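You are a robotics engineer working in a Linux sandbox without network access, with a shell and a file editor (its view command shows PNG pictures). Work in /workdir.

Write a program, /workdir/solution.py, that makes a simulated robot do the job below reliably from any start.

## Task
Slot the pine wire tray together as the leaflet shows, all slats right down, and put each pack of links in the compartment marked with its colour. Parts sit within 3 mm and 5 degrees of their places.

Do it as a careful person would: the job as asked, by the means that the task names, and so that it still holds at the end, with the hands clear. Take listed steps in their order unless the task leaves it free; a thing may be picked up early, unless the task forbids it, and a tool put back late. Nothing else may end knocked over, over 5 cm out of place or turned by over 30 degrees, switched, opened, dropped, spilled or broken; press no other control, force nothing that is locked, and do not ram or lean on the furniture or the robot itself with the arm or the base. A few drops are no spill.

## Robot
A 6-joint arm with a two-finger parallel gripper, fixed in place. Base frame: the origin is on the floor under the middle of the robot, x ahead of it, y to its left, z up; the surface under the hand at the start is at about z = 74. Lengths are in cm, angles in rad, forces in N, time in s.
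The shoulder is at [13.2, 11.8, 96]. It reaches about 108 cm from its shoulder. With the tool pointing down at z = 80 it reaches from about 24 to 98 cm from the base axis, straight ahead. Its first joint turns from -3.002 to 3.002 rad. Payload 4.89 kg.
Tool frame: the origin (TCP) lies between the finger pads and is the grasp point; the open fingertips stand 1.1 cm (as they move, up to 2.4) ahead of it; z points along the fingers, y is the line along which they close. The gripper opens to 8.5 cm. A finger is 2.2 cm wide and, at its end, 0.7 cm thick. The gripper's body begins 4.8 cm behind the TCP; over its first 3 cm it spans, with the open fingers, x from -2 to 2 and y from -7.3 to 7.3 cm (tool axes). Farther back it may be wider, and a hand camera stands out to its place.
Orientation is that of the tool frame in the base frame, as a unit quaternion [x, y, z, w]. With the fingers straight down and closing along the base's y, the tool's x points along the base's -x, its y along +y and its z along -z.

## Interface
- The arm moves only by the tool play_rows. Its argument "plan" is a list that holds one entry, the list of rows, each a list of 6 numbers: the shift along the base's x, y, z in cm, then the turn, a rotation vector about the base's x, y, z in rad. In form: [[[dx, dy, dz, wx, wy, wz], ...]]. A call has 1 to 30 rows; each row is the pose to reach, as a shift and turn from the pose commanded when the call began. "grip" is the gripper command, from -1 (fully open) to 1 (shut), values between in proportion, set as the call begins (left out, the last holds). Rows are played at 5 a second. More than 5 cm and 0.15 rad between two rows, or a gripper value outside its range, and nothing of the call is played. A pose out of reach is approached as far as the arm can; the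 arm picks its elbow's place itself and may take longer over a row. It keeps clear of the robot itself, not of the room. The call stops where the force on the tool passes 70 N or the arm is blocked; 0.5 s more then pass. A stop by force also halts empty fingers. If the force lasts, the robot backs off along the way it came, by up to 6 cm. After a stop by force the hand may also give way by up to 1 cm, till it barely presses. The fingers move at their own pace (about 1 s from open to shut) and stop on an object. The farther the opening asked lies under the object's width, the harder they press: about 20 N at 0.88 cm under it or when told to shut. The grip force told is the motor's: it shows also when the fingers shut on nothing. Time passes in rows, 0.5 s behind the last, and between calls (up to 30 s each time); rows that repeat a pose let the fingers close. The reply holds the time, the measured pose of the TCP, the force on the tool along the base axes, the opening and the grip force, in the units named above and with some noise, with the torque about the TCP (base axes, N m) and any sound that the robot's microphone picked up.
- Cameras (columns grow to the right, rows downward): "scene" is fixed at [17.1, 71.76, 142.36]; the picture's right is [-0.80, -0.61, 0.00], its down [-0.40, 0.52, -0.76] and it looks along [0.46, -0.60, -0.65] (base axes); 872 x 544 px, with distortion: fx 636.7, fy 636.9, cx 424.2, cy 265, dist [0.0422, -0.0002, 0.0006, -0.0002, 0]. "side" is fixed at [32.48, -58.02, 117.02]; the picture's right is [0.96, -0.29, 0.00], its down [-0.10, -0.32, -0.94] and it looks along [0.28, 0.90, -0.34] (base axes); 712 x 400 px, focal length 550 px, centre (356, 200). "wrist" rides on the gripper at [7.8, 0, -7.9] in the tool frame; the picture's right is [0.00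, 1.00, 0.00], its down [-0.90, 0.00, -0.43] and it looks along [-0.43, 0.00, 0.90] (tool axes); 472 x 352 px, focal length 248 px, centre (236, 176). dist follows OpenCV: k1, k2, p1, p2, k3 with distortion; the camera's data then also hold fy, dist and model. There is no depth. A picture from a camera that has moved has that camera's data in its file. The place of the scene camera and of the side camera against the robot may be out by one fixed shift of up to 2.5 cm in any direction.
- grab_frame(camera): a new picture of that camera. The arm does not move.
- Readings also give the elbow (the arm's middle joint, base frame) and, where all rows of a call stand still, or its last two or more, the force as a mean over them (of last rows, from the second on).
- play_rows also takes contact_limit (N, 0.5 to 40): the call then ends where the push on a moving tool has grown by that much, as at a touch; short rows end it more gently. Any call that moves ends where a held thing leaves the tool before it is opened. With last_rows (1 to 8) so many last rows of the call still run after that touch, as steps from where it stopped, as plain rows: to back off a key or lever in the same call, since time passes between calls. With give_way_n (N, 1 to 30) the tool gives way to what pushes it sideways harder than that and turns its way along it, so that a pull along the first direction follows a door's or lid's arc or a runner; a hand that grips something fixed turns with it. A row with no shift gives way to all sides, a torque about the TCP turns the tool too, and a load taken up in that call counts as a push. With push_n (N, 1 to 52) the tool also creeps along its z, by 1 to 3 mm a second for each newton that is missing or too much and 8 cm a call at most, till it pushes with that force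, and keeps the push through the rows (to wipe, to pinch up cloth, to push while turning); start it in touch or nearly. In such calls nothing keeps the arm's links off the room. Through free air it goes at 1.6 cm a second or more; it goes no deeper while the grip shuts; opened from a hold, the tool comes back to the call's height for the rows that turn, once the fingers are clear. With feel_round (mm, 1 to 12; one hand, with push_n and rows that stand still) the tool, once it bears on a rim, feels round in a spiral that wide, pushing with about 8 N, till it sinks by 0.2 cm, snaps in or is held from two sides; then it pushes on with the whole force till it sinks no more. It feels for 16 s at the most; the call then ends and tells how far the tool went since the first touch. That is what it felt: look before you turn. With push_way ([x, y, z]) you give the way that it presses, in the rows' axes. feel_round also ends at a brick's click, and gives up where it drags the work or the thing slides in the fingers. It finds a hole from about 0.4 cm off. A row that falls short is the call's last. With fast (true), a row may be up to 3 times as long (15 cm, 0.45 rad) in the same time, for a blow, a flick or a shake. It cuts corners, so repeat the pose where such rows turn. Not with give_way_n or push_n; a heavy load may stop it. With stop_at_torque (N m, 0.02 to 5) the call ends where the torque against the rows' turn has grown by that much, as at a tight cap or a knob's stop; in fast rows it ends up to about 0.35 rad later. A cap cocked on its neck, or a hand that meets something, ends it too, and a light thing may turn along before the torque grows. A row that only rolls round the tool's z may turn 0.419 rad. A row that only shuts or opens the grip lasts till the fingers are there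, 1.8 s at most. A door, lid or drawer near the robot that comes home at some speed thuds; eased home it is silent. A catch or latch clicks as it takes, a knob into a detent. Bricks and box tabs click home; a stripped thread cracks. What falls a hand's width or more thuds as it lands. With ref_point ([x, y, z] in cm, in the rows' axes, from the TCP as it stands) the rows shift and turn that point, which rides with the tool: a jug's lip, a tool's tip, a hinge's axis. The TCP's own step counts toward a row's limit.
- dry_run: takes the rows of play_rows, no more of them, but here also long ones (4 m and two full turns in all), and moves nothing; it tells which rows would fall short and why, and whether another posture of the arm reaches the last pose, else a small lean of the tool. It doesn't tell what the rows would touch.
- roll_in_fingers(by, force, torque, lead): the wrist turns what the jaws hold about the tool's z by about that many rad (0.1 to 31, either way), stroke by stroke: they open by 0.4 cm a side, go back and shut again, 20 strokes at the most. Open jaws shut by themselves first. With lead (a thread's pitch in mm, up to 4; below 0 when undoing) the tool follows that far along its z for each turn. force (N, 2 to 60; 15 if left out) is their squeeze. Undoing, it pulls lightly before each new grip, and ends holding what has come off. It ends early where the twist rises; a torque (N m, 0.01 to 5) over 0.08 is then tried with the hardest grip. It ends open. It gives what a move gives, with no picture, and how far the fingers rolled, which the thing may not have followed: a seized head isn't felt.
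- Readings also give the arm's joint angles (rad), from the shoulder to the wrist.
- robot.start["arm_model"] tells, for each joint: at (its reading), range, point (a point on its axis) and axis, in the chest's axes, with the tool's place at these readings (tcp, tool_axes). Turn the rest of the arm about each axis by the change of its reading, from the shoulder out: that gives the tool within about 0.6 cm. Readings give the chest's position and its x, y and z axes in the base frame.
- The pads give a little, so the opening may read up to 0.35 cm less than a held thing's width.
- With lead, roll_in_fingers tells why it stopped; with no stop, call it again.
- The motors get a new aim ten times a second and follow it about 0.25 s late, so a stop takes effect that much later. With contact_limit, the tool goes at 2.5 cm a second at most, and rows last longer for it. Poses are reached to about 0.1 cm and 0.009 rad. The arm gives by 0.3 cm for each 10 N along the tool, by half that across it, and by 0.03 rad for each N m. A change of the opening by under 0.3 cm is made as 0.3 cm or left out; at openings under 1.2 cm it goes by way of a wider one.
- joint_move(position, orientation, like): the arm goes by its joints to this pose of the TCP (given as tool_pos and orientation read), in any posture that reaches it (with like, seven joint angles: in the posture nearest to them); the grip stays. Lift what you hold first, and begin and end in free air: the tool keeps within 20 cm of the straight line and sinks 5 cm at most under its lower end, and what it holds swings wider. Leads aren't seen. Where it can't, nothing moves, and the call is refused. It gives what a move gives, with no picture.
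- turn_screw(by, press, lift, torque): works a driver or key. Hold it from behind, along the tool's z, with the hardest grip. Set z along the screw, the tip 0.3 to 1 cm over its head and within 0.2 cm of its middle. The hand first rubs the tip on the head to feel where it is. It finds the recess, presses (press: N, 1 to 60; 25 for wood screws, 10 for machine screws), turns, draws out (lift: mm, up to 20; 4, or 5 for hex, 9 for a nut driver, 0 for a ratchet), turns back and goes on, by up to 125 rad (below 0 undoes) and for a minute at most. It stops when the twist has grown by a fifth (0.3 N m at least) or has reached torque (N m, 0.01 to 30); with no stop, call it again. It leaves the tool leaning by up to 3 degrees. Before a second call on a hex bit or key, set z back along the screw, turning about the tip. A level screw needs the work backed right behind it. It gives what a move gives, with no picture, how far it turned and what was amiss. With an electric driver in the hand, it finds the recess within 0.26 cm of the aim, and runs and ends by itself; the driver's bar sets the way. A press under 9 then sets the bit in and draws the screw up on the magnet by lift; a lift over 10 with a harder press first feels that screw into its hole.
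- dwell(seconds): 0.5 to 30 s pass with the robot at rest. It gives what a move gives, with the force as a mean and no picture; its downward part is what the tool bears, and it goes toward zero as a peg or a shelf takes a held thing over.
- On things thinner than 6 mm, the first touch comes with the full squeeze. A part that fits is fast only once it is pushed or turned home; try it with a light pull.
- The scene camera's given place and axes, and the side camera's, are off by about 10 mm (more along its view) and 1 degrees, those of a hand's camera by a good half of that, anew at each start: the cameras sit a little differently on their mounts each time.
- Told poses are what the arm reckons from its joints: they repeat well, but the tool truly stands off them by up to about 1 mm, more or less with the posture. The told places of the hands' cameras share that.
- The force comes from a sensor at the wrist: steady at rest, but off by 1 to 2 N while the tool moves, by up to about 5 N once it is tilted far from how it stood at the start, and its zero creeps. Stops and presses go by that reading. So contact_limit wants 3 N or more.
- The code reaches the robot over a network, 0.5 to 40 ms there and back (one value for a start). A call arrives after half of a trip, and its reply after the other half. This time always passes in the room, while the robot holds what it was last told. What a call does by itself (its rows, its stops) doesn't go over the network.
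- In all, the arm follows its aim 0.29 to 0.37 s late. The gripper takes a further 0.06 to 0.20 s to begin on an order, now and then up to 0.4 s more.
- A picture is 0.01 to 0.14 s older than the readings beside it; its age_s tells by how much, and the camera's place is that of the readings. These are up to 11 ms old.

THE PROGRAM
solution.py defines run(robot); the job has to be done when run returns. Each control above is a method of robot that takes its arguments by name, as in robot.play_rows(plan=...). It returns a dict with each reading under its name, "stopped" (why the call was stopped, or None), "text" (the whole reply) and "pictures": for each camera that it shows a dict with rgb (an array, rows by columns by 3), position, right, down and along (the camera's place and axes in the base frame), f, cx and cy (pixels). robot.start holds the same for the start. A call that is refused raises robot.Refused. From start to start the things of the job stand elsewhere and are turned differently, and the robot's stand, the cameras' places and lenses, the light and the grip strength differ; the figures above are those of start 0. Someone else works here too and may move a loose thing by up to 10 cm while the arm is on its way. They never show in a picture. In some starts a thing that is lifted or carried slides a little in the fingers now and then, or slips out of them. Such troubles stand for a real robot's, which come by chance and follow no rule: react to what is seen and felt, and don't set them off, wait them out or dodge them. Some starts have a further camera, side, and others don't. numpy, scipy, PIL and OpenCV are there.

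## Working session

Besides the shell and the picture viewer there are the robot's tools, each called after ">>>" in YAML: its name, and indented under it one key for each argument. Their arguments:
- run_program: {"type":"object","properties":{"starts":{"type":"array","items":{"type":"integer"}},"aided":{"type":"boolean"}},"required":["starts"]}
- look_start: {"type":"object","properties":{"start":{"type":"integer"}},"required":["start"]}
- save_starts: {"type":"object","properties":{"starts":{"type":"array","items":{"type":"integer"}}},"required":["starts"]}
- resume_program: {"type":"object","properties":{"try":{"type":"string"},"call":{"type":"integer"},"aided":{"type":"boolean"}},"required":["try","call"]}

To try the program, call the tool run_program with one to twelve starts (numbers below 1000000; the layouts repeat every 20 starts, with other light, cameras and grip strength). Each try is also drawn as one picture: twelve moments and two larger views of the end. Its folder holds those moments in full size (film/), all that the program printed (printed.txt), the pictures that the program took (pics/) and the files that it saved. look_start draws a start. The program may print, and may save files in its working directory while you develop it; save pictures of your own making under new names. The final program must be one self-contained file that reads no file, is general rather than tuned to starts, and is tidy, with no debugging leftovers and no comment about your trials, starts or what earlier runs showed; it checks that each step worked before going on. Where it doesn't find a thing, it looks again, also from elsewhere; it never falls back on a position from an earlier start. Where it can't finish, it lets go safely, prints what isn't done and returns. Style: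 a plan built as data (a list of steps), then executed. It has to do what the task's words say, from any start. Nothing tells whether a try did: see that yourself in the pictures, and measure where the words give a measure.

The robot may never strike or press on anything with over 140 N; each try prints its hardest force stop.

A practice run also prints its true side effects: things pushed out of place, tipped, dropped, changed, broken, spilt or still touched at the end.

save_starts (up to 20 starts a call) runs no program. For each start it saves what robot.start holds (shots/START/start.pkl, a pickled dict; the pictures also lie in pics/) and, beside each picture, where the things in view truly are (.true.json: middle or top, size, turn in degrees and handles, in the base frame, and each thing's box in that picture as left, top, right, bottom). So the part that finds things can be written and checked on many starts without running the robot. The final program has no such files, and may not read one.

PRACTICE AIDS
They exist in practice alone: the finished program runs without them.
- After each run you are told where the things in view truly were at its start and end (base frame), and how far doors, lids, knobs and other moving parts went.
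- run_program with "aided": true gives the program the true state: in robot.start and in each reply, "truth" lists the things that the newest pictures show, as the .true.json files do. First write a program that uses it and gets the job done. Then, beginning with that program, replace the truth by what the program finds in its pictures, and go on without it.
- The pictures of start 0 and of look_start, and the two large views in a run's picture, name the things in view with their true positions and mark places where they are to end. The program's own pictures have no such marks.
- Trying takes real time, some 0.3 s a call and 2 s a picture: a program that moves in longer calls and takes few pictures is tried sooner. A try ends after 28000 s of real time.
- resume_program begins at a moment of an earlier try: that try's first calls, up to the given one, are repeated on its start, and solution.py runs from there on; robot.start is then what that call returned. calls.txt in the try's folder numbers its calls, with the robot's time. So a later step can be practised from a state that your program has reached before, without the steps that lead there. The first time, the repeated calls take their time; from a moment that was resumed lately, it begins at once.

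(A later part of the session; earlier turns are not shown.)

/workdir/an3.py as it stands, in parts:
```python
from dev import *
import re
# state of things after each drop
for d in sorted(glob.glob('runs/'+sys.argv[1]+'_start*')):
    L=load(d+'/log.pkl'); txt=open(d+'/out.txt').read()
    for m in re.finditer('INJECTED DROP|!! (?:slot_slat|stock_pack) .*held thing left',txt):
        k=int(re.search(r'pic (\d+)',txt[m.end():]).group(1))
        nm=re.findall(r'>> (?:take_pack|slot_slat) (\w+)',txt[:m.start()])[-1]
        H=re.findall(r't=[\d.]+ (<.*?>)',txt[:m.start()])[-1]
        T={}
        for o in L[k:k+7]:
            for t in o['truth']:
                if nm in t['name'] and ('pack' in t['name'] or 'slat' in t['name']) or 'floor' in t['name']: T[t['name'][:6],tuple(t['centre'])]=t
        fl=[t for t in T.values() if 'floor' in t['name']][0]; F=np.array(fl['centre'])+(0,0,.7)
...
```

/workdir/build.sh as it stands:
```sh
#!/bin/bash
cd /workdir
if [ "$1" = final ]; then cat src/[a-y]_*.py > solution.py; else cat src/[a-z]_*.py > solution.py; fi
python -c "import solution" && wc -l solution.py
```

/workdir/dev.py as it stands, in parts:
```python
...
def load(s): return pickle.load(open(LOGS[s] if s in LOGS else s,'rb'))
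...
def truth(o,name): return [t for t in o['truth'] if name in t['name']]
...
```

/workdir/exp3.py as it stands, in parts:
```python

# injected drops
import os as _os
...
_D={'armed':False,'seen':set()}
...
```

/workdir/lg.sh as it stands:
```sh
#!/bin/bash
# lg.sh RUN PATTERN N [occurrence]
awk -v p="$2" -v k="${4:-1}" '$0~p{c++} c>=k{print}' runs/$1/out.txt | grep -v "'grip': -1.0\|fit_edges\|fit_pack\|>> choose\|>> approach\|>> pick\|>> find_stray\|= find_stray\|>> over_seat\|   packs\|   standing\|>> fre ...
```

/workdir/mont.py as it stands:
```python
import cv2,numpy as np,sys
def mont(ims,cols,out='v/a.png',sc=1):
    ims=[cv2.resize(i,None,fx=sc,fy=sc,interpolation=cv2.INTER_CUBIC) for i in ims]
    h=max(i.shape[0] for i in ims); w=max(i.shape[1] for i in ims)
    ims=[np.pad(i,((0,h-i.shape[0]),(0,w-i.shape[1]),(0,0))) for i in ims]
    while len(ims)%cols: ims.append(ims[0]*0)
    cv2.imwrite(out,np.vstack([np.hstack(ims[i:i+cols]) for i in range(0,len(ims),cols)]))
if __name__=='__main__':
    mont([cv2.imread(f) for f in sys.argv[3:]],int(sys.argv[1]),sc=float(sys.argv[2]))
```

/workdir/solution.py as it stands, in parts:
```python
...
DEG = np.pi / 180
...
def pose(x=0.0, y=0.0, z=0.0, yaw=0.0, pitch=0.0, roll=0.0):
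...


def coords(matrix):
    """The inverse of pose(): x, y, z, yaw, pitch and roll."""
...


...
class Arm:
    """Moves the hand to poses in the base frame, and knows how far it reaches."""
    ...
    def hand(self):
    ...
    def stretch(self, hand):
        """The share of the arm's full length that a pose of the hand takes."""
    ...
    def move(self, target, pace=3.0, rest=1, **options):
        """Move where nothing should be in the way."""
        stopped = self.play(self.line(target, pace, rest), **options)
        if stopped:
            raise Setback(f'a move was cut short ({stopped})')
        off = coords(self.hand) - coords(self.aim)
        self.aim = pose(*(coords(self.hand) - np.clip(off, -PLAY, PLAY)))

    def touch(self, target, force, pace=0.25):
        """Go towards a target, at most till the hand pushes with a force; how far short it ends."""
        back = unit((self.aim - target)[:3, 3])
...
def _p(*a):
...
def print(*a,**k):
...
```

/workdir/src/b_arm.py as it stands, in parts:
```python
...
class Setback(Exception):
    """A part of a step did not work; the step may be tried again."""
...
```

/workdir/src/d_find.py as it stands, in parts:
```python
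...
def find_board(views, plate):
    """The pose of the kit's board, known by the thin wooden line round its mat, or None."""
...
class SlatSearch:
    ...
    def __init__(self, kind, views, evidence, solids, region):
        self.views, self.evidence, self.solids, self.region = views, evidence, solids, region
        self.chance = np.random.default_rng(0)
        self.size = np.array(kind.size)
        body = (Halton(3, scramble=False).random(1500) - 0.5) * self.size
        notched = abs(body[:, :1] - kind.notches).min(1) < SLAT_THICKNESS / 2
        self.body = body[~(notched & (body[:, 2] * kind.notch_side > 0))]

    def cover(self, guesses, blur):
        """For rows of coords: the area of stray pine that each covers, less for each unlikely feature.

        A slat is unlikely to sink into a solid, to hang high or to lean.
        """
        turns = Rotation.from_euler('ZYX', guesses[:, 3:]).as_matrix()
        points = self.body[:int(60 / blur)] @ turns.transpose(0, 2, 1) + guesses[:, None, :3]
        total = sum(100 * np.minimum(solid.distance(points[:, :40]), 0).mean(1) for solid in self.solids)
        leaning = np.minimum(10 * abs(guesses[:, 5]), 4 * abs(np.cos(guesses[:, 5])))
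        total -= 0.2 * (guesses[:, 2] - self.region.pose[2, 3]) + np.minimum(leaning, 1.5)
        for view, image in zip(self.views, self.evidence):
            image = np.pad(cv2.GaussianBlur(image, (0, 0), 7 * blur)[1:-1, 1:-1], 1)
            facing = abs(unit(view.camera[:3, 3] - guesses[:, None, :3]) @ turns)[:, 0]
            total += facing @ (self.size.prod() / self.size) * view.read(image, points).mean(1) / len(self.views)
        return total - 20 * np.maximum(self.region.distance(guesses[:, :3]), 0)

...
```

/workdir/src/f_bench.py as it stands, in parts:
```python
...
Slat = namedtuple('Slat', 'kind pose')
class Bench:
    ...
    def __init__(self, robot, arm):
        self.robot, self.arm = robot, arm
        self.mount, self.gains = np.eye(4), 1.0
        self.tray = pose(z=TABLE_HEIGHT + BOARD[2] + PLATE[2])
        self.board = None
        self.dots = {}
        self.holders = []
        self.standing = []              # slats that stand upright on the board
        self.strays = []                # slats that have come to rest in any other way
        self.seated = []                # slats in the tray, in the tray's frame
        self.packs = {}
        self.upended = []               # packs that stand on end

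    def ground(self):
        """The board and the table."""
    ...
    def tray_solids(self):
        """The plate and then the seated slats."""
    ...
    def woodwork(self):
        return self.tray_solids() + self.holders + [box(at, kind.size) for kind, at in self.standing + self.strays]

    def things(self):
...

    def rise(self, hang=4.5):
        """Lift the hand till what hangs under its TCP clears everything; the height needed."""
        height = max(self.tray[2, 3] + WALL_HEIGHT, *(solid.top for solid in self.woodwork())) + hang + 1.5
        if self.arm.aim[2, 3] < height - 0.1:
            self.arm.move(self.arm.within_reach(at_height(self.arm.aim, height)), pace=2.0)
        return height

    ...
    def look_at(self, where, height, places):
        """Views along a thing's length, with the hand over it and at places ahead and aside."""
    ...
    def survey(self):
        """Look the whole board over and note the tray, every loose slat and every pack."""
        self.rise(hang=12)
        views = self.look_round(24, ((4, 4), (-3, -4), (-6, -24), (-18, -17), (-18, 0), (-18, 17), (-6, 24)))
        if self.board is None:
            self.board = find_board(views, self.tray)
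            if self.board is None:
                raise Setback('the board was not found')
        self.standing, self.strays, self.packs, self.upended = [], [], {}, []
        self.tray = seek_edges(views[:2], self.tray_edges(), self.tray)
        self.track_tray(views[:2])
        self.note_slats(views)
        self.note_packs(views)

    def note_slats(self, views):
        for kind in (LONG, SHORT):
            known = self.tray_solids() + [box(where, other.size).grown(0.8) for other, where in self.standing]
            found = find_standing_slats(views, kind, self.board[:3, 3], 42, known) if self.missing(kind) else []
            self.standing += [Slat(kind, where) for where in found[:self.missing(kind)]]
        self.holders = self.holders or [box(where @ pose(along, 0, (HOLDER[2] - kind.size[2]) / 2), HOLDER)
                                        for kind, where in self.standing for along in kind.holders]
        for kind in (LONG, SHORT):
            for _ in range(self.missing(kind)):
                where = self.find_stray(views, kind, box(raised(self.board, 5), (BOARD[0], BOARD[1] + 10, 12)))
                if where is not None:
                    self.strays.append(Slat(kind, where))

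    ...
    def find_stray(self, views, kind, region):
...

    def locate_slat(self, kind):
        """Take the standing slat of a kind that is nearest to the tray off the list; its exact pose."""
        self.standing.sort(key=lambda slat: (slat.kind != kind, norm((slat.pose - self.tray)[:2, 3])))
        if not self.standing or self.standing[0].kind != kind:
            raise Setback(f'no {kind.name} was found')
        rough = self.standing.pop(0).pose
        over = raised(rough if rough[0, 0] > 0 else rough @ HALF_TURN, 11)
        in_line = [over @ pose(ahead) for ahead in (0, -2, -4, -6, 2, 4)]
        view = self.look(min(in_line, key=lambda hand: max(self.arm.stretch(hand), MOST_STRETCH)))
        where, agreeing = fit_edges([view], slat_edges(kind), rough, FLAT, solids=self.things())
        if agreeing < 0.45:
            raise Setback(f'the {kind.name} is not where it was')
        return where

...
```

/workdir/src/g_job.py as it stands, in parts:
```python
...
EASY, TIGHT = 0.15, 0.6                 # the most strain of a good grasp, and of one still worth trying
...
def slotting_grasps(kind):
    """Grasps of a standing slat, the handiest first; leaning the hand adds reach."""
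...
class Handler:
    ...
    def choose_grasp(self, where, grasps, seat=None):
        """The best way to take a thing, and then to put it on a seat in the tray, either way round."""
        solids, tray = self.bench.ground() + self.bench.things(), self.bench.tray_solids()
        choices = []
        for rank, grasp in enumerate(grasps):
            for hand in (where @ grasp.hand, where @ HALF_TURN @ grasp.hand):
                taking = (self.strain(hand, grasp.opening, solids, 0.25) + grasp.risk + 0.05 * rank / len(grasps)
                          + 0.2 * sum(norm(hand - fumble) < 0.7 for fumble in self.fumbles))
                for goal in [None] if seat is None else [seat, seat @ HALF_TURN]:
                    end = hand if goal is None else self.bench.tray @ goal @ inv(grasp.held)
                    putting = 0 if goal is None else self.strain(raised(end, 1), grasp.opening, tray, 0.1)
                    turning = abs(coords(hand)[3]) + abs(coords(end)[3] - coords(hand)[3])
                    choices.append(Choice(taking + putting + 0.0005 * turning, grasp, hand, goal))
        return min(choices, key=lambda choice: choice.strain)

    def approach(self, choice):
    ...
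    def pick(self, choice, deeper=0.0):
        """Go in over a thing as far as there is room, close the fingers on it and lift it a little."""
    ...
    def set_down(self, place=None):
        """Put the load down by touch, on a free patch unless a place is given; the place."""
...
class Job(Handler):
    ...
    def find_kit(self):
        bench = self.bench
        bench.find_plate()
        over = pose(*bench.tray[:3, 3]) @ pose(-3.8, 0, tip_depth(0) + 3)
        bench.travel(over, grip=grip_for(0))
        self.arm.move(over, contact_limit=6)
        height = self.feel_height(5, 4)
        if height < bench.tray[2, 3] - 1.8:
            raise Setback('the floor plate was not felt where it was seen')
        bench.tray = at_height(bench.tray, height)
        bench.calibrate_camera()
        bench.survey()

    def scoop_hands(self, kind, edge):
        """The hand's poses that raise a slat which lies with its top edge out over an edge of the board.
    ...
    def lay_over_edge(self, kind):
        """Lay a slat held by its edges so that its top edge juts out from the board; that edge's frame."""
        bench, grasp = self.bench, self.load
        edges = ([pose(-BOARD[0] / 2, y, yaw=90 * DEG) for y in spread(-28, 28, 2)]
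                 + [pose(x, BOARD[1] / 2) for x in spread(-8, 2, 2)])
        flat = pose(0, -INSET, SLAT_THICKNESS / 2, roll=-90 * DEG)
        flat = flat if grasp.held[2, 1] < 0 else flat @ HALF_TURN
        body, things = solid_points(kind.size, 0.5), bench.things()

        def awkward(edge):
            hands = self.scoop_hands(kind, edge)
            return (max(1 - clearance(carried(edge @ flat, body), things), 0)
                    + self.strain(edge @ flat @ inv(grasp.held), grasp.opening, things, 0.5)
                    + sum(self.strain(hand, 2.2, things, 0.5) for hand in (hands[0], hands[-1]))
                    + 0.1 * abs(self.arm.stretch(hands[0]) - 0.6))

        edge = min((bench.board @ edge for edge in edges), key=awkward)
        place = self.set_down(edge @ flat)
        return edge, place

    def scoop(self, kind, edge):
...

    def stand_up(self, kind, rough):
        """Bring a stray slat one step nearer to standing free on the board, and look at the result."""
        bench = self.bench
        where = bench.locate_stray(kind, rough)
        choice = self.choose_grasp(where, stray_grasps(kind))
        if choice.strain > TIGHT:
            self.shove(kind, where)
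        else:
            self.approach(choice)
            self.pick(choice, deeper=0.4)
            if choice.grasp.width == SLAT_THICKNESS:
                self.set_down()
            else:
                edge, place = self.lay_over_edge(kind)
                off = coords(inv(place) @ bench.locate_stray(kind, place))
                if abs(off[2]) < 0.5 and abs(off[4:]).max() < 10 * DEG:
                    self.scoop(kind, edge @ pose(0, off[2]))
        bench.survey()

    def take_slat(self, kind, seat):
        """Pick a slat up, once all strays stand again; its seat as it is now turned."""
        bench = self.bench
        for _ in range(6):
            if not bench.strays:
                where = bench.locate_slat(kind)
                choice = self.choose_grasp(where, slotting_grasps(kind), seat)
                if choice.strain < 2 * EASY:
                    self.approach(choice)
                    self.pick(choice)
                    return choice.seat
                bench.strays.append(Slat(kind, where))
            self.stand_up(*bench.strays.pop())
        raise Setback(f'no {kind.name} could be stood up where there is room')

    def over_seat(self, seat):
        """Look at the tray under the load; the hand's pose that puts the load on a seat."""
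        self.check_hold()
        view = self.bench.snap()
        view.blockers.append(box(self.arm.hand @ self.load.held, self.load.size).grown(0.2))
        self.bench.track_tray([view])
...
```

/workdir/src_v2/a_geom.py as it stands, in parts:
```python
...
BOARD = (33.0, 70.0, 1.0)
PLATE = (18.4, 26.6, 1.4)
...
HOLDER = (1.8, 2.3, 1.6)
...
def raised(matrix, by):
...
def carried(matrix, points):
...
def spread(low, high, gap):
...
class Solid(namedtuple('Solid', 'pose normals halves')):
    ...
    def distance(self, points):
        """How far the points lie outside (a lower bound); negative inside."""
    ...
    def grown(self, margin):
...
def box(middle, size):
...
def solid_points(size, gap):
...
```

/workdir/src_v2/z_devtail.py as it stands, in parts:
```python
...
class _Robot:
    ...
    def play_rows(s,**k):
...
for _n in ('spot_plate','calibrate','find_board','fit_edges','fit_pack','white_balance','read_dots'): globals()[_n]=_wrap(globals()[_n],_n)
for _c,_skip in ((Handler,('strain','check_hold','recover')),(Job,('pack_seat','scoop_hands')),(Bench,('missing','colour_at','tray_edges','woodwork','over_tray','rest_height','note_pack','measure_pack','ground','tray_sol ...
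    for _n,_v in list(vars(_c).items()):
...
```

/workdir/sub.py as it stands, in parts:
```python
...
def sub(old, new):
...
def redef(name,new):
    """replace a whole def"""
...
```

```bash
cd /workdir; for s in 1 15; do echo == $s; grep -m1 -B16 "PRINT.*refused" runs/018_start$s/out.txt | grep -v "^!!\|pic \|find_stray\|'grip': -1.0" | sed 's/M\[.*\] w/w/' | cut -c1-210; done; echo == 10; ./lg.sh 018_start10 ">> scoop" 16 | cut -c1-170
```

```text
== 1
   = locate_stray <53.83 -7.01 75.24|-89.1 0.3 88.0>
>> scoop long slat <53.08 -7.10 74.92|90.4 0.0 0.0>
      #187 t=422.3 <48.19 -7.29 87.68|90.3 0.2 -42.9> F[-1.4, -0.3, -0.5] w2.15 {'grip': 0.48} 
      #188 t=423.1 <48.19 -7.31 87.66|90.3 0.1 -43.0> F[-1.4, -0.6, -0.4] w2.15 {'cont': 6} 
      #189 t=424.2 <48.20 -7.31 87.66|90.3 0.1 -43.0> F[-1.5, -0.6, -0.6] w2.15 {'cont': 6} 
      #190 t=425.2 <48.19 -7.31 87.66|90.3 0.1 -43.0> F[-1.3, -0.3, -0.5] w2.15 {'cont': 6} 
      #191 t=426.3 <48.19 -7.32 87.48|90.3 0.1 -43.0> F[-1.7, -0.6, -0.4] w2.15 {'cont': 6} 
      #192 t=427.3 <48.19 -7.32 87.48|90.3 0.1 -43.0> F[-1.5, -0.6, -0.4] w2.15 {'cont': 6} 
PRINT slot in the middle long slat: a move was refused: row 1 steps farther than a row can; nothing moved
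== 15
   = locate_stray <48.70 -16.75 75.27|89.8 -0.9 -90.2>
>> scoop short slat <47.95 -16.96 74.94|89.9 0.0 0.0>
      #399 t=868.2 <43.60 -17.03 87.51|90.0 -0.1 -44.1> F[0.4, -0.2, -0.6] w2.15 {'grip': 0.48} 
      #400 t=869.1 <43.61 -17.03 87.51|90.0 0.0 -44.0> F[0.2, -0.3, -0.5] w2.15 {'cont': 6} 
      #401 t=870.1 <43.61 -17.03 87.51|90.0 0.0 -44.0> F[0.1, -0.3, -0.4] w2.15 {'cont': 6} 
      #402 t=871.0 <43.61 -17.03 87.51|90.0 0.0 -44.0> F[0.2, 0.0, -0.4] w2.15 {'cont': 6} 
      #403 t=872.1 <43.57 -17.02 87.40|90.0 0.0 -44.0> F[-0.3, 0.1, -0.3] w2.15 {'cont': 6} 
      #404 t=873.1 <43.57 -17.02 87.40|90.0 0.0 -44.0> F[-0.5, 0.4, -0.5] w2.15 {'cont': 6} 
PRINT slot in the right inner short slat: a move was refused: row 1 steps farther than a row can; nothing moved
== 10
>> scoop long slat <53.06 -7.07 74.81|90.1 0.0 0.0>
#137 t=343.3 <48.26 -7.26 87.60|90.0 0.1 -43.1> F[1.0, 1.8, 2.1] w2.24 {'grip': 0.48} 
#138 t=344.2 <48.26 -7.25 87.50|90.0 0.0 -43.1> F[0.9, 1.7, 1.8] w2.24 {'cont': 6} 
#139 t=345.3 <48.26 -7.25 87.50|90.0 0.0 -43.1> F[0.9, 1.6, 1.7] w2.24 {'cont': 6} 
#140 t=346.4 <48.26 -7.25 87.50|90.0 0.0 -43.1> F[0.7, 1.6, 1.6] w2.24 {'cont': 6} 
#141 t=347.5 <48.23 -7.27 87.36|90.0 0.0 -43.1> F[0.8, 1.7, 1.8] w2.24 {'cont': 6} 
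#142 t=348.6 <48.23 -7.27 87.36|90.0 0.0 -43.1> F[0.7, 1.2, 1.5] w2.24 {'cont': 6} 
PRINT slot in the far long slat: a move was refused: row 1 steps farther than a row can; nothing moved
>> survey
#143 t=350.4 <48.24 -7.24 94.83|90.0 0.0 -43.1> F[0.4, 1.5, 2.0] w2.24 {} 
#157 pic 50  long [69.5, 45.5, 77.9] yaw 0.0 tilt 0 inhand [  2.49   0.52 -22.34]
strays ['(long slat <53.80 -7.05 75.07|-89.6 0.2 89.9>)'] 
>> slot_slat long slat <7.60 0.00 2.10|90.0 0.0 0.0>
>> take_slat long slat <7.60 0.00 2.10|90.0 0.0 0.0>
>> stand_up long slat <53.80 -7.05 75.07|-89.6 0.2 89.9>
#167 pic 55  long [53.8, -7.0, 75.3] yaw -90.0 tilt 90 inhand [  5.13  -9.13 -19.81]
```

```bash
cd /workdir && python an3.py 018 | cut -c1-160; ./lg.sh 018_start8 "INJECTED" 14; grep "= choose_grasp" runs/018_start8/out.txt | cut -c1-120 | head -3; echo; grep -m1 -B14 "PRINT.*did not close" runs/018_start1/out.txt | grep -v "^!!" | sed 's/M\[.*\] w/w/' | cut -c1-190
```

```text
018_start1 15 long <71.30 37.21 89.79|16.6 -0.1 0.1> [([-3.0, 18.7, 2.5], 7.0, 5)]
018_start1 38 long <70.59 33.91 89.78|41.2 -0.2 0.2> [([-4.8, 18.7, 0.2], 31.0, 102)]
018_start10 15 long <77.99 23.28 89.76|75.3 -0.3 0.0> [([7.0, 3.3, 0.3], 69.0, 90)]
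018_start10 27 long <65.27 6.56 84.60|-20.3 0.0 0.1> [([-6.2, -9.6, 0.8], -9.0, 90)]
018_start12 15 long <83.24 32.90 89.86|-34.7 -0.1 -0.3> [([-1.2, 14.3, 3.0], -26.0, 1)]
018_start12 38 long <79.85 41.58 89.84|14.3 -0.2 -0.1> [([-3.4, 23.2, 2.5], 5.0, 5)]
018_start12 61 long <75.70 27.62 89.84|67.2 -0.2 -0.1> [([-4.8, 9.0, 0.3], 71.0, 90)]
018_start12 106 short <78.86 13.30 89.04|0.6 0.2 -0.1> [([-2.5, -11.4, 5.0], -89.0, 0)]
018_start12 132 short <78.79 3.64 89.00|0.5 -0.1 -0.2> [([-4.5, -21.4, 2.7], -90.0, 0)]
018_start12 176 short <78.58 -4.20 88.99|0.3 -0.2 -0.0> [([-4.7, -25.4, 0.5], -161.0, 90)]
018_start15 15 long <64.42 31.01 89.88|-0.3 -0.2 0.0> []
018_start15 26 long <65.27 27.35 89.84|-29.0 0.2 0.2> [([-3.0, 19.3, 1.5], -19.0, 0)]
018_start15 37 long <62.73 29.73 89.86|30.4 0.0 0.4> [([-4.7, 22.1, 3.1], 20.0, 0)]
018_start15 78 short <63.86 -7.14 89.02|-0.4 -10.1 0.1> [([-3.7, -24.3, 0.5], 9.0, 90)]
018_start18 15 long <81.68 26.33 89.89|63.5 -0.1 0.2> [([-0.2, 9.3, 0.4], 55.0, 90)]
018_start18 43 long <76.67 24.83 89.85|-75.5 -0.1 0.2> [([-1.6, 6.9, 2.9], -66.0, 0)]
018_start18 66 long <74.28 44.83 89.82|25.0 -0.3 0.3> [([-3.0, 27.7, 3.1], 15.0, 0)]
018_start18 89 short <73.99 18.90 89.05|-0.0 -10.1 0.2> [([-3.1, -6.0, 7.5], -90.0, 0)]
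018_start8 15 long <87.15 37.84 89.89|32.6 -20.0 0.2> [([-2.1, 20.5, 0.5], -2.0, 90)]
INJECTED DROP
PRINT slot in the far long slat: DROP
>> survey
#46 t=92.6 <87.15 37.85 94.88|32.6 -20.0 0.2> F[0.4, 0.1, -1.1] w0.0 {} 
#60 pic 21  long [84.5, 50.5, 77.9] yaw 0.0 tilt 0 inhand [  6.52   3.06 -22.37]
strays ['(long slat <86.10 46.52 76.49|-1.6 -0.1 -90.5>)'] 
>> slot_slat long slat <7.60 0.00 2.10|90.0 0.0 0.0>
>> take_slat long slat <7.60 0.00 2.10|90.0 0.0 0.0>
>> stand_up long slat <86.10 46.52 76.49|-1.6 -0.1 -90.5>
#70 pic 26  blue link pack [70.5, 41.1, 76.1] yaw 75.0 tilt 0 inhand [  2.    -6.47 -20.36]
= locate_stray <86.13 46.42 76.44|-1.8 -0.9 -96.9>
= choose_grasp (3.81 ((25.40 0.60 5.80) <11.40 -0.94 -0.34|0.0 0.0 110.0> <-11.40 0.00 -1.00|0.0 0.0 -110.0> 5.66 6.36 <0.00 0.00 0.30|0.0 0.0 -90.0> 
>> shove long slat <86.13 46.42 76.44|-1.8 -0.9 -96.9>
PRINT slot in the far long slat: there is no room to get at the long slat
   = choose_grasp (0.29 ((25.40 0.60 5.80) <-1.50 0.00 2.00|0.0 -20.0 0.0> <0.73 0.00 -2.39|0.0 20.0 0.0> 0.60 1.80 <0.0
   = choose_grasp (3.81 ((25.40 0.60 5.80) <11.40 -0.94 -0.34|0.0 0.0 110.0> <-11.40 0.00 -1.00|0.0 0.0 -110.0> 5.66 6.3
   = choose_grasp (4.19 ((25.40 0.60 5.80) <0.00 -1.43 -0.25|0.0 0.0 100.0> <0.00 0.00 -1.45|0.0 0.0 -100.0> 5.82 7.22 <

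      #304 t=709.9 <48.12 -7.38 87.38|90.3 -0.1 -42.9> F[-1.5, 0.1, -0.1] w2.18 {'cont': 6} 
      #305 t=715.0 <49.50 -7.25 81.15|90.3 -0.1 -43.6> F[-1.8, 0.2, 0.2] w2.18 {'cont': 6} 
      #306 t=718.7 <50.25 -7.20 77.13|90.3 0.1 -44.6> F[-2.1, 0.2, 2.0] w2.15 {'cont': 6} 
      #307 t=723.9 <57.08 -7.09 79.78|90.3 -0.4 0.4> F[0.0, 0.0, -0.3] w2.18 {'cont': 12} 
>> close_on ((25.40 0.60 5.80) <0.00 0.00 2.00|0.0 0.0 0.0> <0.00 0.00 -2.00|0.0 0.0 0.0> 0.60 1.80 <0.00 0.00 2.90|0.0 0.0 0.0> 0.00)
      #308 t=726.0 <57.11 -7.16 79.82|90.3 -0.4 0.2> F[0.0, 0.3, -0.6] w0.0 {'grip': 1.0} 
>> release 1.80
      #309 t=728.0 <57.11 -7.16 79.82|90.3 -0.4 0.2> F[0.1, 0.5, -0.3] w1.79 {'grip': 0.58} 
      #310 t=729.7 <57.12 -7.12 84.29|90.3 -0.4 0.4> F[0.1, -0.2, -0.9] w1.79 {} 
PRINT slot in the middle long slat: the fingers did not close on it as they should
```

```bash
cd /workdir && grep -n "F\[" runs/018_start12/out.txt | python -c "
import sys,re
for l in sys.stdin:
    f=eval(re.search(r'F(\[.*?\])',l).group(1))
    if abs(f[0])+abs(f[1])>4.5: print(re.sub(r'M\[.*\] w','w',l.strip())[:150])
" | head; grep -n "= lay_over\|>> scoop" runs/018_start12/out.txt | cut -c1-150
./build.sh; cat >> solution.py <<'E'

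def run(robot):
    arm=Arm(robot); first=True
    def test(hand):
        row=np.r_[(hand-arm.aim)[:3,3],Rotation.from_matrix((hand@inv(arm.aim))[:3,:3]).as_rotvec()]
        return robot.dry_run(plan=[[row.tolist()]])
    for h in (pose(48.5,-7,77.1,90*DEG,0,-45*DEG),pose(48.5,47,77.1,90*DEG,0,-45*DEG),pose(110,47,77.1)):
        o=test(h); _bi.print({k:v for k,v in o.items() if k not in ('truth','pictures')})
    for x in (43.3,48.3,53.3):
        for y in range(-30,65,5):
            _p(x,y,round(arm.stretch(pose(x,y,77.1,90*DEG,0,-45*DEG)),2),test(pose(x,y,77.1,90*DEG,0,-45*DEG))['text'].replace('\n',' | ')[:200])
E
```

```text
518:   = lay_over_edge (<62.94 -7.00 74.94|90.2 0.0 0.0> <63.69 -7.00 75.24|-89.8 0.0 90.0>)
601:   = lay_over_edge (<62.94 -7.00 74.94|90.2 0.0 0.0> <63.69 -7.00 75.24|-89.8 0.0 90.0>)
618:>> scoop long slat <62.98 -7.00 74.94|90.2 0.0 0.0>
1330:   = lay_over_edge (<62.71 49.00 74.94|90.2 0.0 0.0> <63.46 49.00 75.24|90.2 0.0 -90.0>)
1347:>> scoop short slat <62.70 49.00 74.94|90.2 0.0 0.0>
1529 solution.py
```

>>> run_program:
  starts: [1]
  aided: true

```text
start 1: the program ran to its end; ended at 2 s after 60 calls; force stops 0; side effects: none; picture: runs/019_start1/film.png
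truly, at the start (base frame, cm): long notched slat middle [69.5, 41.0, 77.9], turned 0.0 degrees; long notched slat middle [69.5, 45.5, 77.9], turned 0.0 degrees; long notched slat middle [69.5, 50.0, 77.9], turned 0.0 degrees; short notched slat middle [69.5, 3.0, 77.5], turned -90.0 degrees; short notched slat middle [69.5, -1.0, 77.5], turned -90.0 degrees; short notched slat middle [69.5, -5.0, 77.5], turned -90.0 degrees; short notched slat middle [69.5, -9.0, 77.5], turned -90.0 degrees; red link pack middle [57.5, 18.5, 76.1], turned 0.0 degrees; blue link pack middle [53.1, 34.8, 76.1], turned 55.0 degrees; black link pack middle [51.3, 22.0, 75.1], turned 83.0 degrees; green link pack middle [57.5, 8.5, 76.1], turned 0.0 degrees; white link pack middle [57.5, 28.5, 76.1], turned 0.0 degrees; yellow link pack middle [57.5, 13.5, 76.1], turned 0.0 degrees; grooved pine floor middle [73.0, 21.0, 75.7], turned -90.0 degrees; tray kit board middle [69.5, 21.0, 75.3], turned -90.0 degrees
truly, at the end (base frame, cm): long notched slat middle [69.5, 41.0, 77.9], turned 0.0 degrees; long notched slat middle [69.5, 45.5, 77.9], turned 0.0 degrees; long notched slat middle [69.5, 50.0, 77.9], turned 0.0 degrees; short notched slat middle [69.5, 3.0, 77.5], turned -90.0 degrees; short notched slat middle [69.5, -1.0, 77.5], turned -90.0 degrees; short notched slat middle [69.5, -5.0, 77.5], turned -90.0 degrees; short notched slat middle [69.5, -9.0, 77.5], turned -90.0 degrees; red link pack middle [57.5, 18.5, 76.1], turned 0.0 degrees; blue link pack middle [53.1, 34.8, 76.1], turned 55.0 degrees; black link pack middle [51.3, 22.0, 75.1], turned 83.0 degrees; green link pack middle [57.5, 8.5, 76.1], turned 0.0 degrees; white link pack middle [57.5, 28.5, 76.1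], turned 0.0 degrees; yellow link pack middle [57.5, 13.5, 76.1], turned 0.0 degrees; grooved pine floor middle [73.0, 21.0, 75.7], turned -90.0 degrees; tray kit board middle [69.5, 21.0, 75.3], turned -90.0 degrees
{'stopped': None, 'text': "would fall short: row 1 (row 1: the arm would meet the robot's body; short by 0.7 cm and 0.035 rad; no clear posture reaches the last pose from here; it does with the tool turned by [0.0, -0.262, 0.0] rad about the base axes)", 'would fall short': "row 1 (row 1: the arm would meet the robot's body; short by 0.7 cm and 0.035 rad; no clear posture reaches the last pose from here; it does with the tool turned by [0.0, -0.262, 0.0] rad about the base axes)"}
{'stopped': None, 'text': 'every row is in reach', 'every row is in reach': ''}
{'stopped': None, 'text': 'would fall short: row 1 (row 1: joint 3 at its end (1 is at the shoulder); short by 27.5 cm and 0.0 rad; no clear posture reaches the last pose from here)', 'would fall short': 'row 1 (row 1: joint 3 at its end (1 is at the shoulder); short by 27.5 cm and 0.0 rad; no clear posture reaches the last pose from here)'}
```

```bash
cd /workdir && sed 's/would fall short: row 1 (row 1: //; s/every row is in reach/OK/; s/; short by/ /; s/ cm and.*//; s/the arm would meet//' runs/019_start1/out.txt | cut -c1-50 | paste - - - ; sed -n 500,535p runs/018_start12/out.txt | grep -v "'grip': -1.0" | sed 's/M\[.*\] w/w/' | cut -c1-170; grep -n "kit board" -c runs/018_start12/out.txt; python - <<'E'
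from dev import *
L=load('runs/018_start12/log.pkl'); last=None
for i,o in enumerate(L):
    t=truth(o,'kit board') if o.get('truth') else []
    if t and t[0]['centre']!=last: last=t[0]['centre']; print(i,o['n'],o['tag'],last)
E
```

```text
43.3 -30 0.3 OK	43.3 -25 0.24 OK	43.3 -20 0.2 OK
43.3 -15 0.16  the robot's body  5.0	43.3 -10 0.13  the robot's body  6.6	43.3 -5 0.12  the robot's body  6.8
43.3 0 0.13  the robot's body  6.5	43.3 5 0.15  the robot's body  5.6	43.3 10 0.17  the robot's body  3.7
43.3 15 0.2  the robot's body  1.6	43.3 20 0.24 OK	43.3 25 0.29 OK
43.3 30 0.33 OK	43.3 35 0.38 OK	43.3 40 0.43 OK
43.3 45 0.49 OK	43.3 50 0.54 OK	43.3 55 0.6 OK
43.3 60 0.65 OK	48.3 -30 0.34 OK	48.3 -25 0.3 OK
48.3 -20 0.26 OK	48.3 -15 0.23 OK	48.3 -10 0.2  the robot's body  0.4
48.3 -5 0.19  the robot's body  1.0	48.3 0 0.2  the robot's body  1.3	48.3 5 0.21  the robot's body  1.2
48.3 10 0.23 OK	48.3 15 0.26 OK	48.3 20 0.29 OK
48.3 25 0.33 OK	48.3 30 0.37 OK	48.3 35 0.42 OK
48.3 40 0.47 OK	48.3 45 0.52 OK	48.3 50 0.57 OK
48.3 55 0.62 OK	48.3 60 0.68 OK	53.3 -30 0.39 OK
53.3 -25 0.35 OK	53.3 -20 0.32 OK	53.3 -15 0.29 OK
53.3 -10 0.27 OK	53.3 -5 0.26 OK	53.3 0 0.26 OK
53.3 5 0.27 OK	53.3 10 0.29 OK	53.3 15 0.31 OK
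53.3 20 0.34 OK	53.3 25 0.38 OK	53.3 30 0.42 OK
53.3 35 0.46 OK	53.3 40 0.5 OK	53.3 45 0.55 OK
53.3 50 0.6 OK	53.3 55 0.65 OK	53.3 60 0.71 OK
>> close_on ((25.40 0.60 5.80) <-8.55 1.71 0.00|0.0 0.0 -90.0> <8.55 0.00 -1.55|0.0 0.0 90.0> 5.80 7.20 <0.00 0.00 0.30|0.0 0.0 90.0> 0.10)
      #257 t=583.8 <75.35 21.95 78.28|70.0 0.6 -0.5> F[0.0, -0.4, 2.4] w5.81 {'grip': 1.0} 
      #258 t=585.5 <75.27 21.97 81.22|70.2 0.6 -0.4> F[-0.2, 0.1, -1.0] w5.81 {} 
>> lay_over_edge long slat
>> set_down <63.69 -7.00 75.24|-89.8 0.0 90.0>
>> carry_over <63.69 -7.00 75.24|-89.8 0.0 90.0>
      #259 t=587.2 <75.29 21.98 84.89|70.2 0.6 -0.5> F[0.3, 0.3, -0.4] w5.81 {} 
      #260 t=592.3 <72.03 16.23 84.90|25.2 0.4 -0.4> F[0.5, 0.8, -0.1] w5.81 {} 
      #261 t=597.3 <68.77 10.48 84.93|-20.0 0.4 -0.4> F[-0.3, 0.7, -0.4] w5.81 {} 
      #262 t=602.4 <65.49 4.69 84.90|-65.3 0.2 -0.3> F[0.0, 0.0, -0.7] w5.81 {} 
      #263 t=605.8 <63.68 1.60 84.92|-89.8 0.1 -0.2> F[0.1, 0.5, -0.3] w5.81 {} 
   = carry_over <63.65 1.55 76.78|-89.8 0.0 0.0>
      #264 t=608.9 <63.75 1.59 79.30|-89.8 0.1 -0.2> F[-0.1, 0.4, 0.3] w5.81 {'cont': 6} 
      #265 t=612.0 <63.68 1.56 76.94|-90.0 -0.2 -0.2> F[0.6, -0.3, 0.3] w5.81 {'cont': 6} STOP 3: the force on the tool chan
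>> release 7.00
      #266 t=614.0 <63.66 1.55 76.93|-90.0 -0.1 -0.1> F[0.3, -0.1, -0.3] w7.07 {'grip': -0.65} 
      #267 t=615.7 <63.68 1.55 81.42|-90.0 -0.1 -0.1> F[0.1, 0.1, 0.1] w7.07 {} 
   = set_down <63.69 -7.00 75.24|-89.8 0.0 90.0>
   = lay_over_edge (<62.94 -7.00 74.94|90.2 0.0 0.0> <63.69 -7.00 75.24|-89.8 0.0 90.0>)
>> locate_stray long slat <63.69 -7.00 75.24|-89.8 0.0 90.0>
      #268 t=617.1 <63.68 1.54 87.35|-90.0 -0.1 -0.1> F[0.1, 0.0, 0.1] w7.07 {} 
      #271 pic 73 wrist TRUTH short notched slat [80.1, -8.9, 77.5] yaw -89.0 tilt 0 inhand [  3.03  -7.26 -17.77]
      #273 pic 74 wrist TRUTH short notched slat [80.0, -0.9, 77.5] yaw -89.0 tilt 0 inhand [ -0.03  -7.26 -17.77]
      #275 pic 75 wrist TRUTH long notched slat [65.2, -7.1, 75.3] yaw -80.0 tilt 90 inhand [ -0.17  -1.36 -19.93]
      #277 pic 76 wrist TRUTH long notched slat [65.2, -7.1, 75.3] yaw -80.0 tilt 90 inhand [ -6.15 -10.37 -19.97]
      #279 pic 77 wrist TRUTH long notched slat [65.2, -7.1, 75.3] yaw -80.0 tilt 90 inhand [  4.92 -10.4  -20.02]
>> find_stray (_ _ _ _ _) long slat (<63.69 -7.00 75.24|-89.8 0.0 90.0> _ _)
   = find_stray <65.13 -7.09 75.25|-80.2 0.9 88.0>
   = locate_stray <65.13 -7.09 75.25|-80.2 0.9 88.0>
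>> survey
0
1 3 find_plate [79.5, 21.0, 75.3]
73 271 locate_stray [79.7, 21.1, 75.3]
```

```bash
cd /workdir && python - <<'E'
from sub import *
redef('play','''
    def rows(self, path):
        shifts = [(step - self.aim)[:3, 3] for step in path]
        turns = Rotation.from_matrix([(step @ inv(self.aim))[:3, :3] for step in path]).as_rotvec()
        return [np.c_[shifts, turns].tolist()]

    def can_follow(self, path):
        """Ask the robot whether it would get to each of some poses."""
        with suppress(self.robot.Refused):
            return 'would fall short' not in self.robot.dry_run(plan=self.rows(path))['text']
        return False

    def play(self, path, **options):
        """Go through some poses, one a row.  Tells why it stopped short, if it did."""
        for first in range(0, len(path), 22):
            part = path[first:first + 22]
            try:
                self.reading = self.robot.play_rows(plan=self.rows(part), **options)
            except self.robot.Refused as refusal:
                raise Setback(f'a move was refused: {refusal}') from refusal
            if self.reading['stopped']:
                self.aim = self.hand
                return self.reading['stopped']
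            self.aim = part[-1]
        return None
''')
sub("for y in spread(-28, 28, 2)]\n                 + [pose(x, BOARD[1] / 2) for x in spread(-8, 2, 2)])",
    "for y in spread(-30, 30, 2)]\n                 + [pose(x, BOARD[1] / 2) for x in spread(-12, 2, 2)])")
sub("""        edge = min((bench.board @ edge for edge in edges), key=awkward)
        place = self.set_down(edge @ flat)
        return edge, place
""","""        for edge in sorted((bench.board @ edge for edge in edges), key=awkward):
            outside = edge @ pose(0, 3) @ inv(edge) @ self.scoop_hands(kind, edge)[0]
            if self.arm.can_follow([raised(outside, 11), outside]):
                return edge, self.set_down(edge @ flat)
        raise Setback(f'no edge of the board is in reach to raise the {kind.name} at')
""")
sub("solids, tray = self.bench.ground() + self.bench.things(), self.bench.tray_solids()\n        choices = []",
    "solids = [solid for solid in self.bench.ground() + self.bench.things() if solid.pose is not where]\n        tray, choices = self.bench.tray_solids(), []")
redef('take_slat','''
    def take_slat(self, kind, seat):
        """Pick a slat up; its seat as it is now turned.  Strays are stood up when in the way or needed."""
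        bench, grasps = self.bench, slotting_grasps(kind)
        for _ in range(6):
            in_the_way = [slat for slat in bench.strays if bench.lies_across_tray(slat)]
            loose = sorted((slat for slat in bench.standing if slat.kind == kind),
                           key=lambda slat: norm((slat.pose - bench.tray)[:2, 3]))
            ready = next((slat for slat in loose if self.choose_grasp(slat.pose, grasps).strain < 2 * EASY), None)
            if ready and not in_the_way:
                choice = self.choose_grasp(bench.locate_standing(ready), grasps, seat)
                self.approach(choice)
                self.pick(choice)
                return choice.seat
            unready = in_the_way + [slat for slat in bench.strays if slat.kind == kind] + bench.strays + loose
            if not unready:
                break
            self.stand_up(unready[0])
        raise Setback(f'no {kind.name} was found standing free')
''')
sub("def stand_up(self, kind, rough):","def stand_up(self, slat):")
sub("""        bench = self.bench
        where = bench.locate_stray(kind, rough)
""","""        bench, kind = self.bench, slat.kind
        where = bench.locate_stray(slat)
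""")
sub("bench.locate_stray(kind, place))","bench.locate_stray(Slat(kind, place)))")
redef('locate_stray','''
    def strike_off(self, slat):
        self.standing = [other for other in self.standing if other is not slat]
        self.strays = [other for other in self.strays if other is not slat]

    def locate_stray(self, slat):
        """Take a slat off the lists; its pose, any way up, from a closer look all round it."""
        self.strike_off(slat)
        kind, rough = slat
        views = self.look_at(rough, 20, ((-5, -9), (6, -9), (0, 0), (6, 9), (-5, 9)))
        where = self.find_stray(views, kind, box(rough, kind.size).grown(3))
        if where is None:
            raise Setback(f'the {kind.name} is not where it was')
        return where
''')
sub("""    def locate_slat(self, kind):
        \"\"\"Take the standing slat of a kind that is nearest to the tray off the list; its exact pose.\"\"\"
        self.standing.sort(key=lambda slat: (slat.kind != kind, norm((slat.pose - self.tray)[:2, 3])))
        if not self.standing or self.standing[0].kind != kind:
            raise Setback(f'no {kind.name} was found')
        rough = self.standing.pop(0).pose
""","""    def locate_standing(self, slat):
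        \"\"\"Take a standing slat off the list; its exact pose, seen from straight in line with it.\"\"\"
        self.strike_off(slat)
        kind, rough = slat
""")
sub("""    def rise(self, hang=4.5):""","""    def lies_across_tray(self, slat):
        return box(self.tray, (*PLATE[:2], 40)).distance(carried(slat.pose, solid_points(slat.kind.size, 1))).min() < 1

    def rise(self, hang=4.5):""")
sub("""        if self.board is None:
            self.board = find_board(views, self.tray)
            if self.board is None:
                raise Setback('the board was not found')
""","""        board = find_board(views, self.tray)
        self.board = self.board if board is None else board
        if self.board is None:
            raise Setback('the board was not found')
""")
sub("        self.holders = []\n","        self.holders = []               # the blocks that the slats came in, in the board's frame\n")
sub("""        return self.tray_solids() + self.holders + [box(at, kind.size) for kind, at in self.standing + self.strays]
""","""        return (self.tray_solids() + [box(self.board @ holder, HOLDER) for holder in self.holders]
                + [box(where, kind.size) for kind, where in self.standing + self.strays])
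""")
sub("[box(where @ pose(along, 0, (HOLDER[2] - kind.size[2]) / 2), HOLDER)","[inv(self.board) @ where @ pose(along, 0, (HOLDER[2] - kind.size[2]) / 2)")
sub("""        total = sum(100 * np.minimum(solid.distance(points[:, :40]), 0).mean(1) for solid in self.solids)
""","""        sunk = np.max([np.maximum(-solid.distance(points[:, :int(16 / blur)]), 0) for solid in self.solids], 0)
        total = -100 * sunk.mean(1) - 5 * sunk.max(1)
""")
sub("""        self.views, self.evidence, self.solids, self.region = views, evidence, solids, region
""","""        self.views, self.evidence, self.region = views, evidence, region
        self.solids = [solid for solid in solids if region.distance(solid.pose[:3, 3]) < norm(solid.halves)]
""")
E
sed -i "s/'missing','colour_at'/'missing','strike_off','lies_across_tray','colour_at'/" src/z_devtail.py; grep -n "find_board(views" -A3 src/d_find.py | head -5
export OMP_NUM_THREADS=1 OPENBLAS_NUM_THREADS=1; python mk_setup.py; python t16.py 016_start0 018_start8 017_start13 > o1.txt &
export OMP_NUM_THREADS=1 OPENBLAS_NUM_THREADS=1; python t16.py 016_start2 016_start8 018_start1; wait; cat o1.txt
```

```text
44:def find_board(views, plate):
45-    """The pose of the kit's board, known by the thin wooden line round its mat, or None."""
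46-    per_cm, radius = 5, 52
47-    level = raised(plate, -PLATE[2])
015_start7 'NoneType' object has no attribute 'group'
016_start2 22 true [79.6, 33.0, 76.7] -74.0 90 -> [ -0.1   -0.15  -0.1  -73.83  -0.04  88.5 ] 9.1
016_start2 27 true [58.8, 3.0, 75.3] -90.0 90 -> [ -0.06  -0.04  -0.12 -89.38  -0.08  90.02] 7.1
016_start2 39 true [68.2, 31.0, 76.4] -90.0 65 -> [-0.15 -0.03 -0.1  89.99  0.56 64.51] 9.4
016_start8 22 true [90.7, 33.6, 79.3] 55.0 0 -> [ 0.44  0.78  0.36 55.43  1.69  0.  ] 6.8
016_start8 44 true [95.7, 26.4, 78.5] 90.0 0 -> [ -0.25   0.24   0.91 -89.47   1.17  -0.  ] 7.3
016_start8 56 true [95.6, 26.4, 78.5] 90.0 5 -> [  0.35   0.     0.89  91.05  -1.75 -19.75] 8.5
016_start8 68 true [95.4, 26.4, 78.5] 90.0 5 -> [  0.51  -0.02   0.77  90.73  -1.02 -19.08] 9.1
018_start1 22 true [70.0, 39.7, 78.9] 7.0 5 -> [-0.02 -0.06  0.21  7.35 -5.38 -1.22] 8.4
018_start1 45 true [68.2, 39.7, 76.6] 31.0 102 -> [  0.05  -0.01  -0.15  31.1   -4.07 -98.88] 9.7
018_start1 50 true [53.8, -7.0, 75.3] 91.0 90 -> [  0.03   0.01  -0.02 -89.27   0.23  90.44] 9.4
018_start1 67 true [53.8, -7.1, 75.3] 90.0 90 -> [ -0.     0.04  -0.05  90.26  -0.32 -89.71] 7.9
018_start1 96 true [54.0, -7.0, 75.3] 90.0 90 -> [ -0.02   0.03  -0.02 -89.47   0.66  89.83] 7.4
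018_start1 101 true [53.9, -7.1, 75.3] 91.0 90 -> [  0.02  -0.02  -0.04 -89.51   0.81  90.61] 6.3
016_start0 22 true [65.4, 39.1, 76.7] 15.0 99 -> [  0.03   0.08  -0.36  15.4   -4.39 -91.33] 7.7
018_start8 22 true [85.9, 46.5, 76.9] -2.0 90 -> [  0.13  -0.05  -0.12  -1.53   0.26 -93.14] 7.7
017_start13 25 true [76.7, 19.0, 79.3] 77.0 0 -> [-0.01 -0.06  0.38 76.89  0.83  0.1 ] 8.2
017_start13 51 true [75.4, 16.9, 81.7] 178.0 90 -> [ -0.07   0.01   0.05   0.98   0.98 -90.18] 8.5
017_start13 63 true [75.5, 18.2, 81.7] -179.0 90 -> [ -0.01   0.02   0.02   1.64   0.31 -89.78] 7.5
017_start13 68 true [58.8, 43.9, 75.3] 175.0 90 -> [ -0.04  -0.08   0.07 -89.49  -0.22  90.8 ] 6.8
017_start13 91 true [73.6, -8.4, 76.9] -3.0 90 -> [ 0.03 -0.05  0.06 -1.89 -1.11 89.8 ] 10.6
017_start13 96 true [59.0, -9.9, 75.3] -1.0 90 -> [ -0.02  -0.03   0.03 -89.66   0.67  90.26] 8.2
017_start13 119 true [73.7, 13.6, 81.7] 170.0 90 -> [  0.1   -0.07   0.05 -11.59  -1.39 -89.86] 10.1
017_start13 124 true [59.0, -12.3, 75.3] 179.0 90 -> [  0.    -0.01   0.02 -89.36   0.33  90.09] 9.2
017_start13 147 true [70.8, -1.2, 76.9] -71.0 90 -> [  0.11   0.02  -0.07 -46.06  -0.48 -89.87] 8.8
017_start13 152 true [58.7, 43.8, 75.3] -8.0 90 -> [  0.04  -0.04   0.01  90.07   0.76 -91.05] 7.0
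```

```bash
cd /workdir && python - <<'E'
from sub import *
sub('''def find_board(views, plate):
    """The pose of the kit's board, known by the thin wooden line round its mat, or None."""
    per_cm, radius = 5, 52
    level = raised(plate, -PLATE[2])
''','''def find_board(views, level):
    """The pose of the board's top near a pose on it, known by the thin wooden line round its mat, or None."""
    per_cm, radius = 5, 52
''')
sub("board = find_board(views, self.tray)\n","board = find_board(views, raised(self.tray, -PLATE[2]) if self.board is None else self.board)\n")
sub("""        off = coords(self.hand) - coords(self.aim)
""","""        off = coords(self.hand) - coords(self.aim)
        if norm(off[:3]) > 3:
            self.aim = self.hand
            raise Setback('a move fell short')
""")
E
./build.sh; (echo "DROP={'long':0.7,'short':0.3,'pack':0.5};WHEN=(0.03,0.95)"; cat exp3.py) >> solution.py
```

```text
1556 solution.py
```

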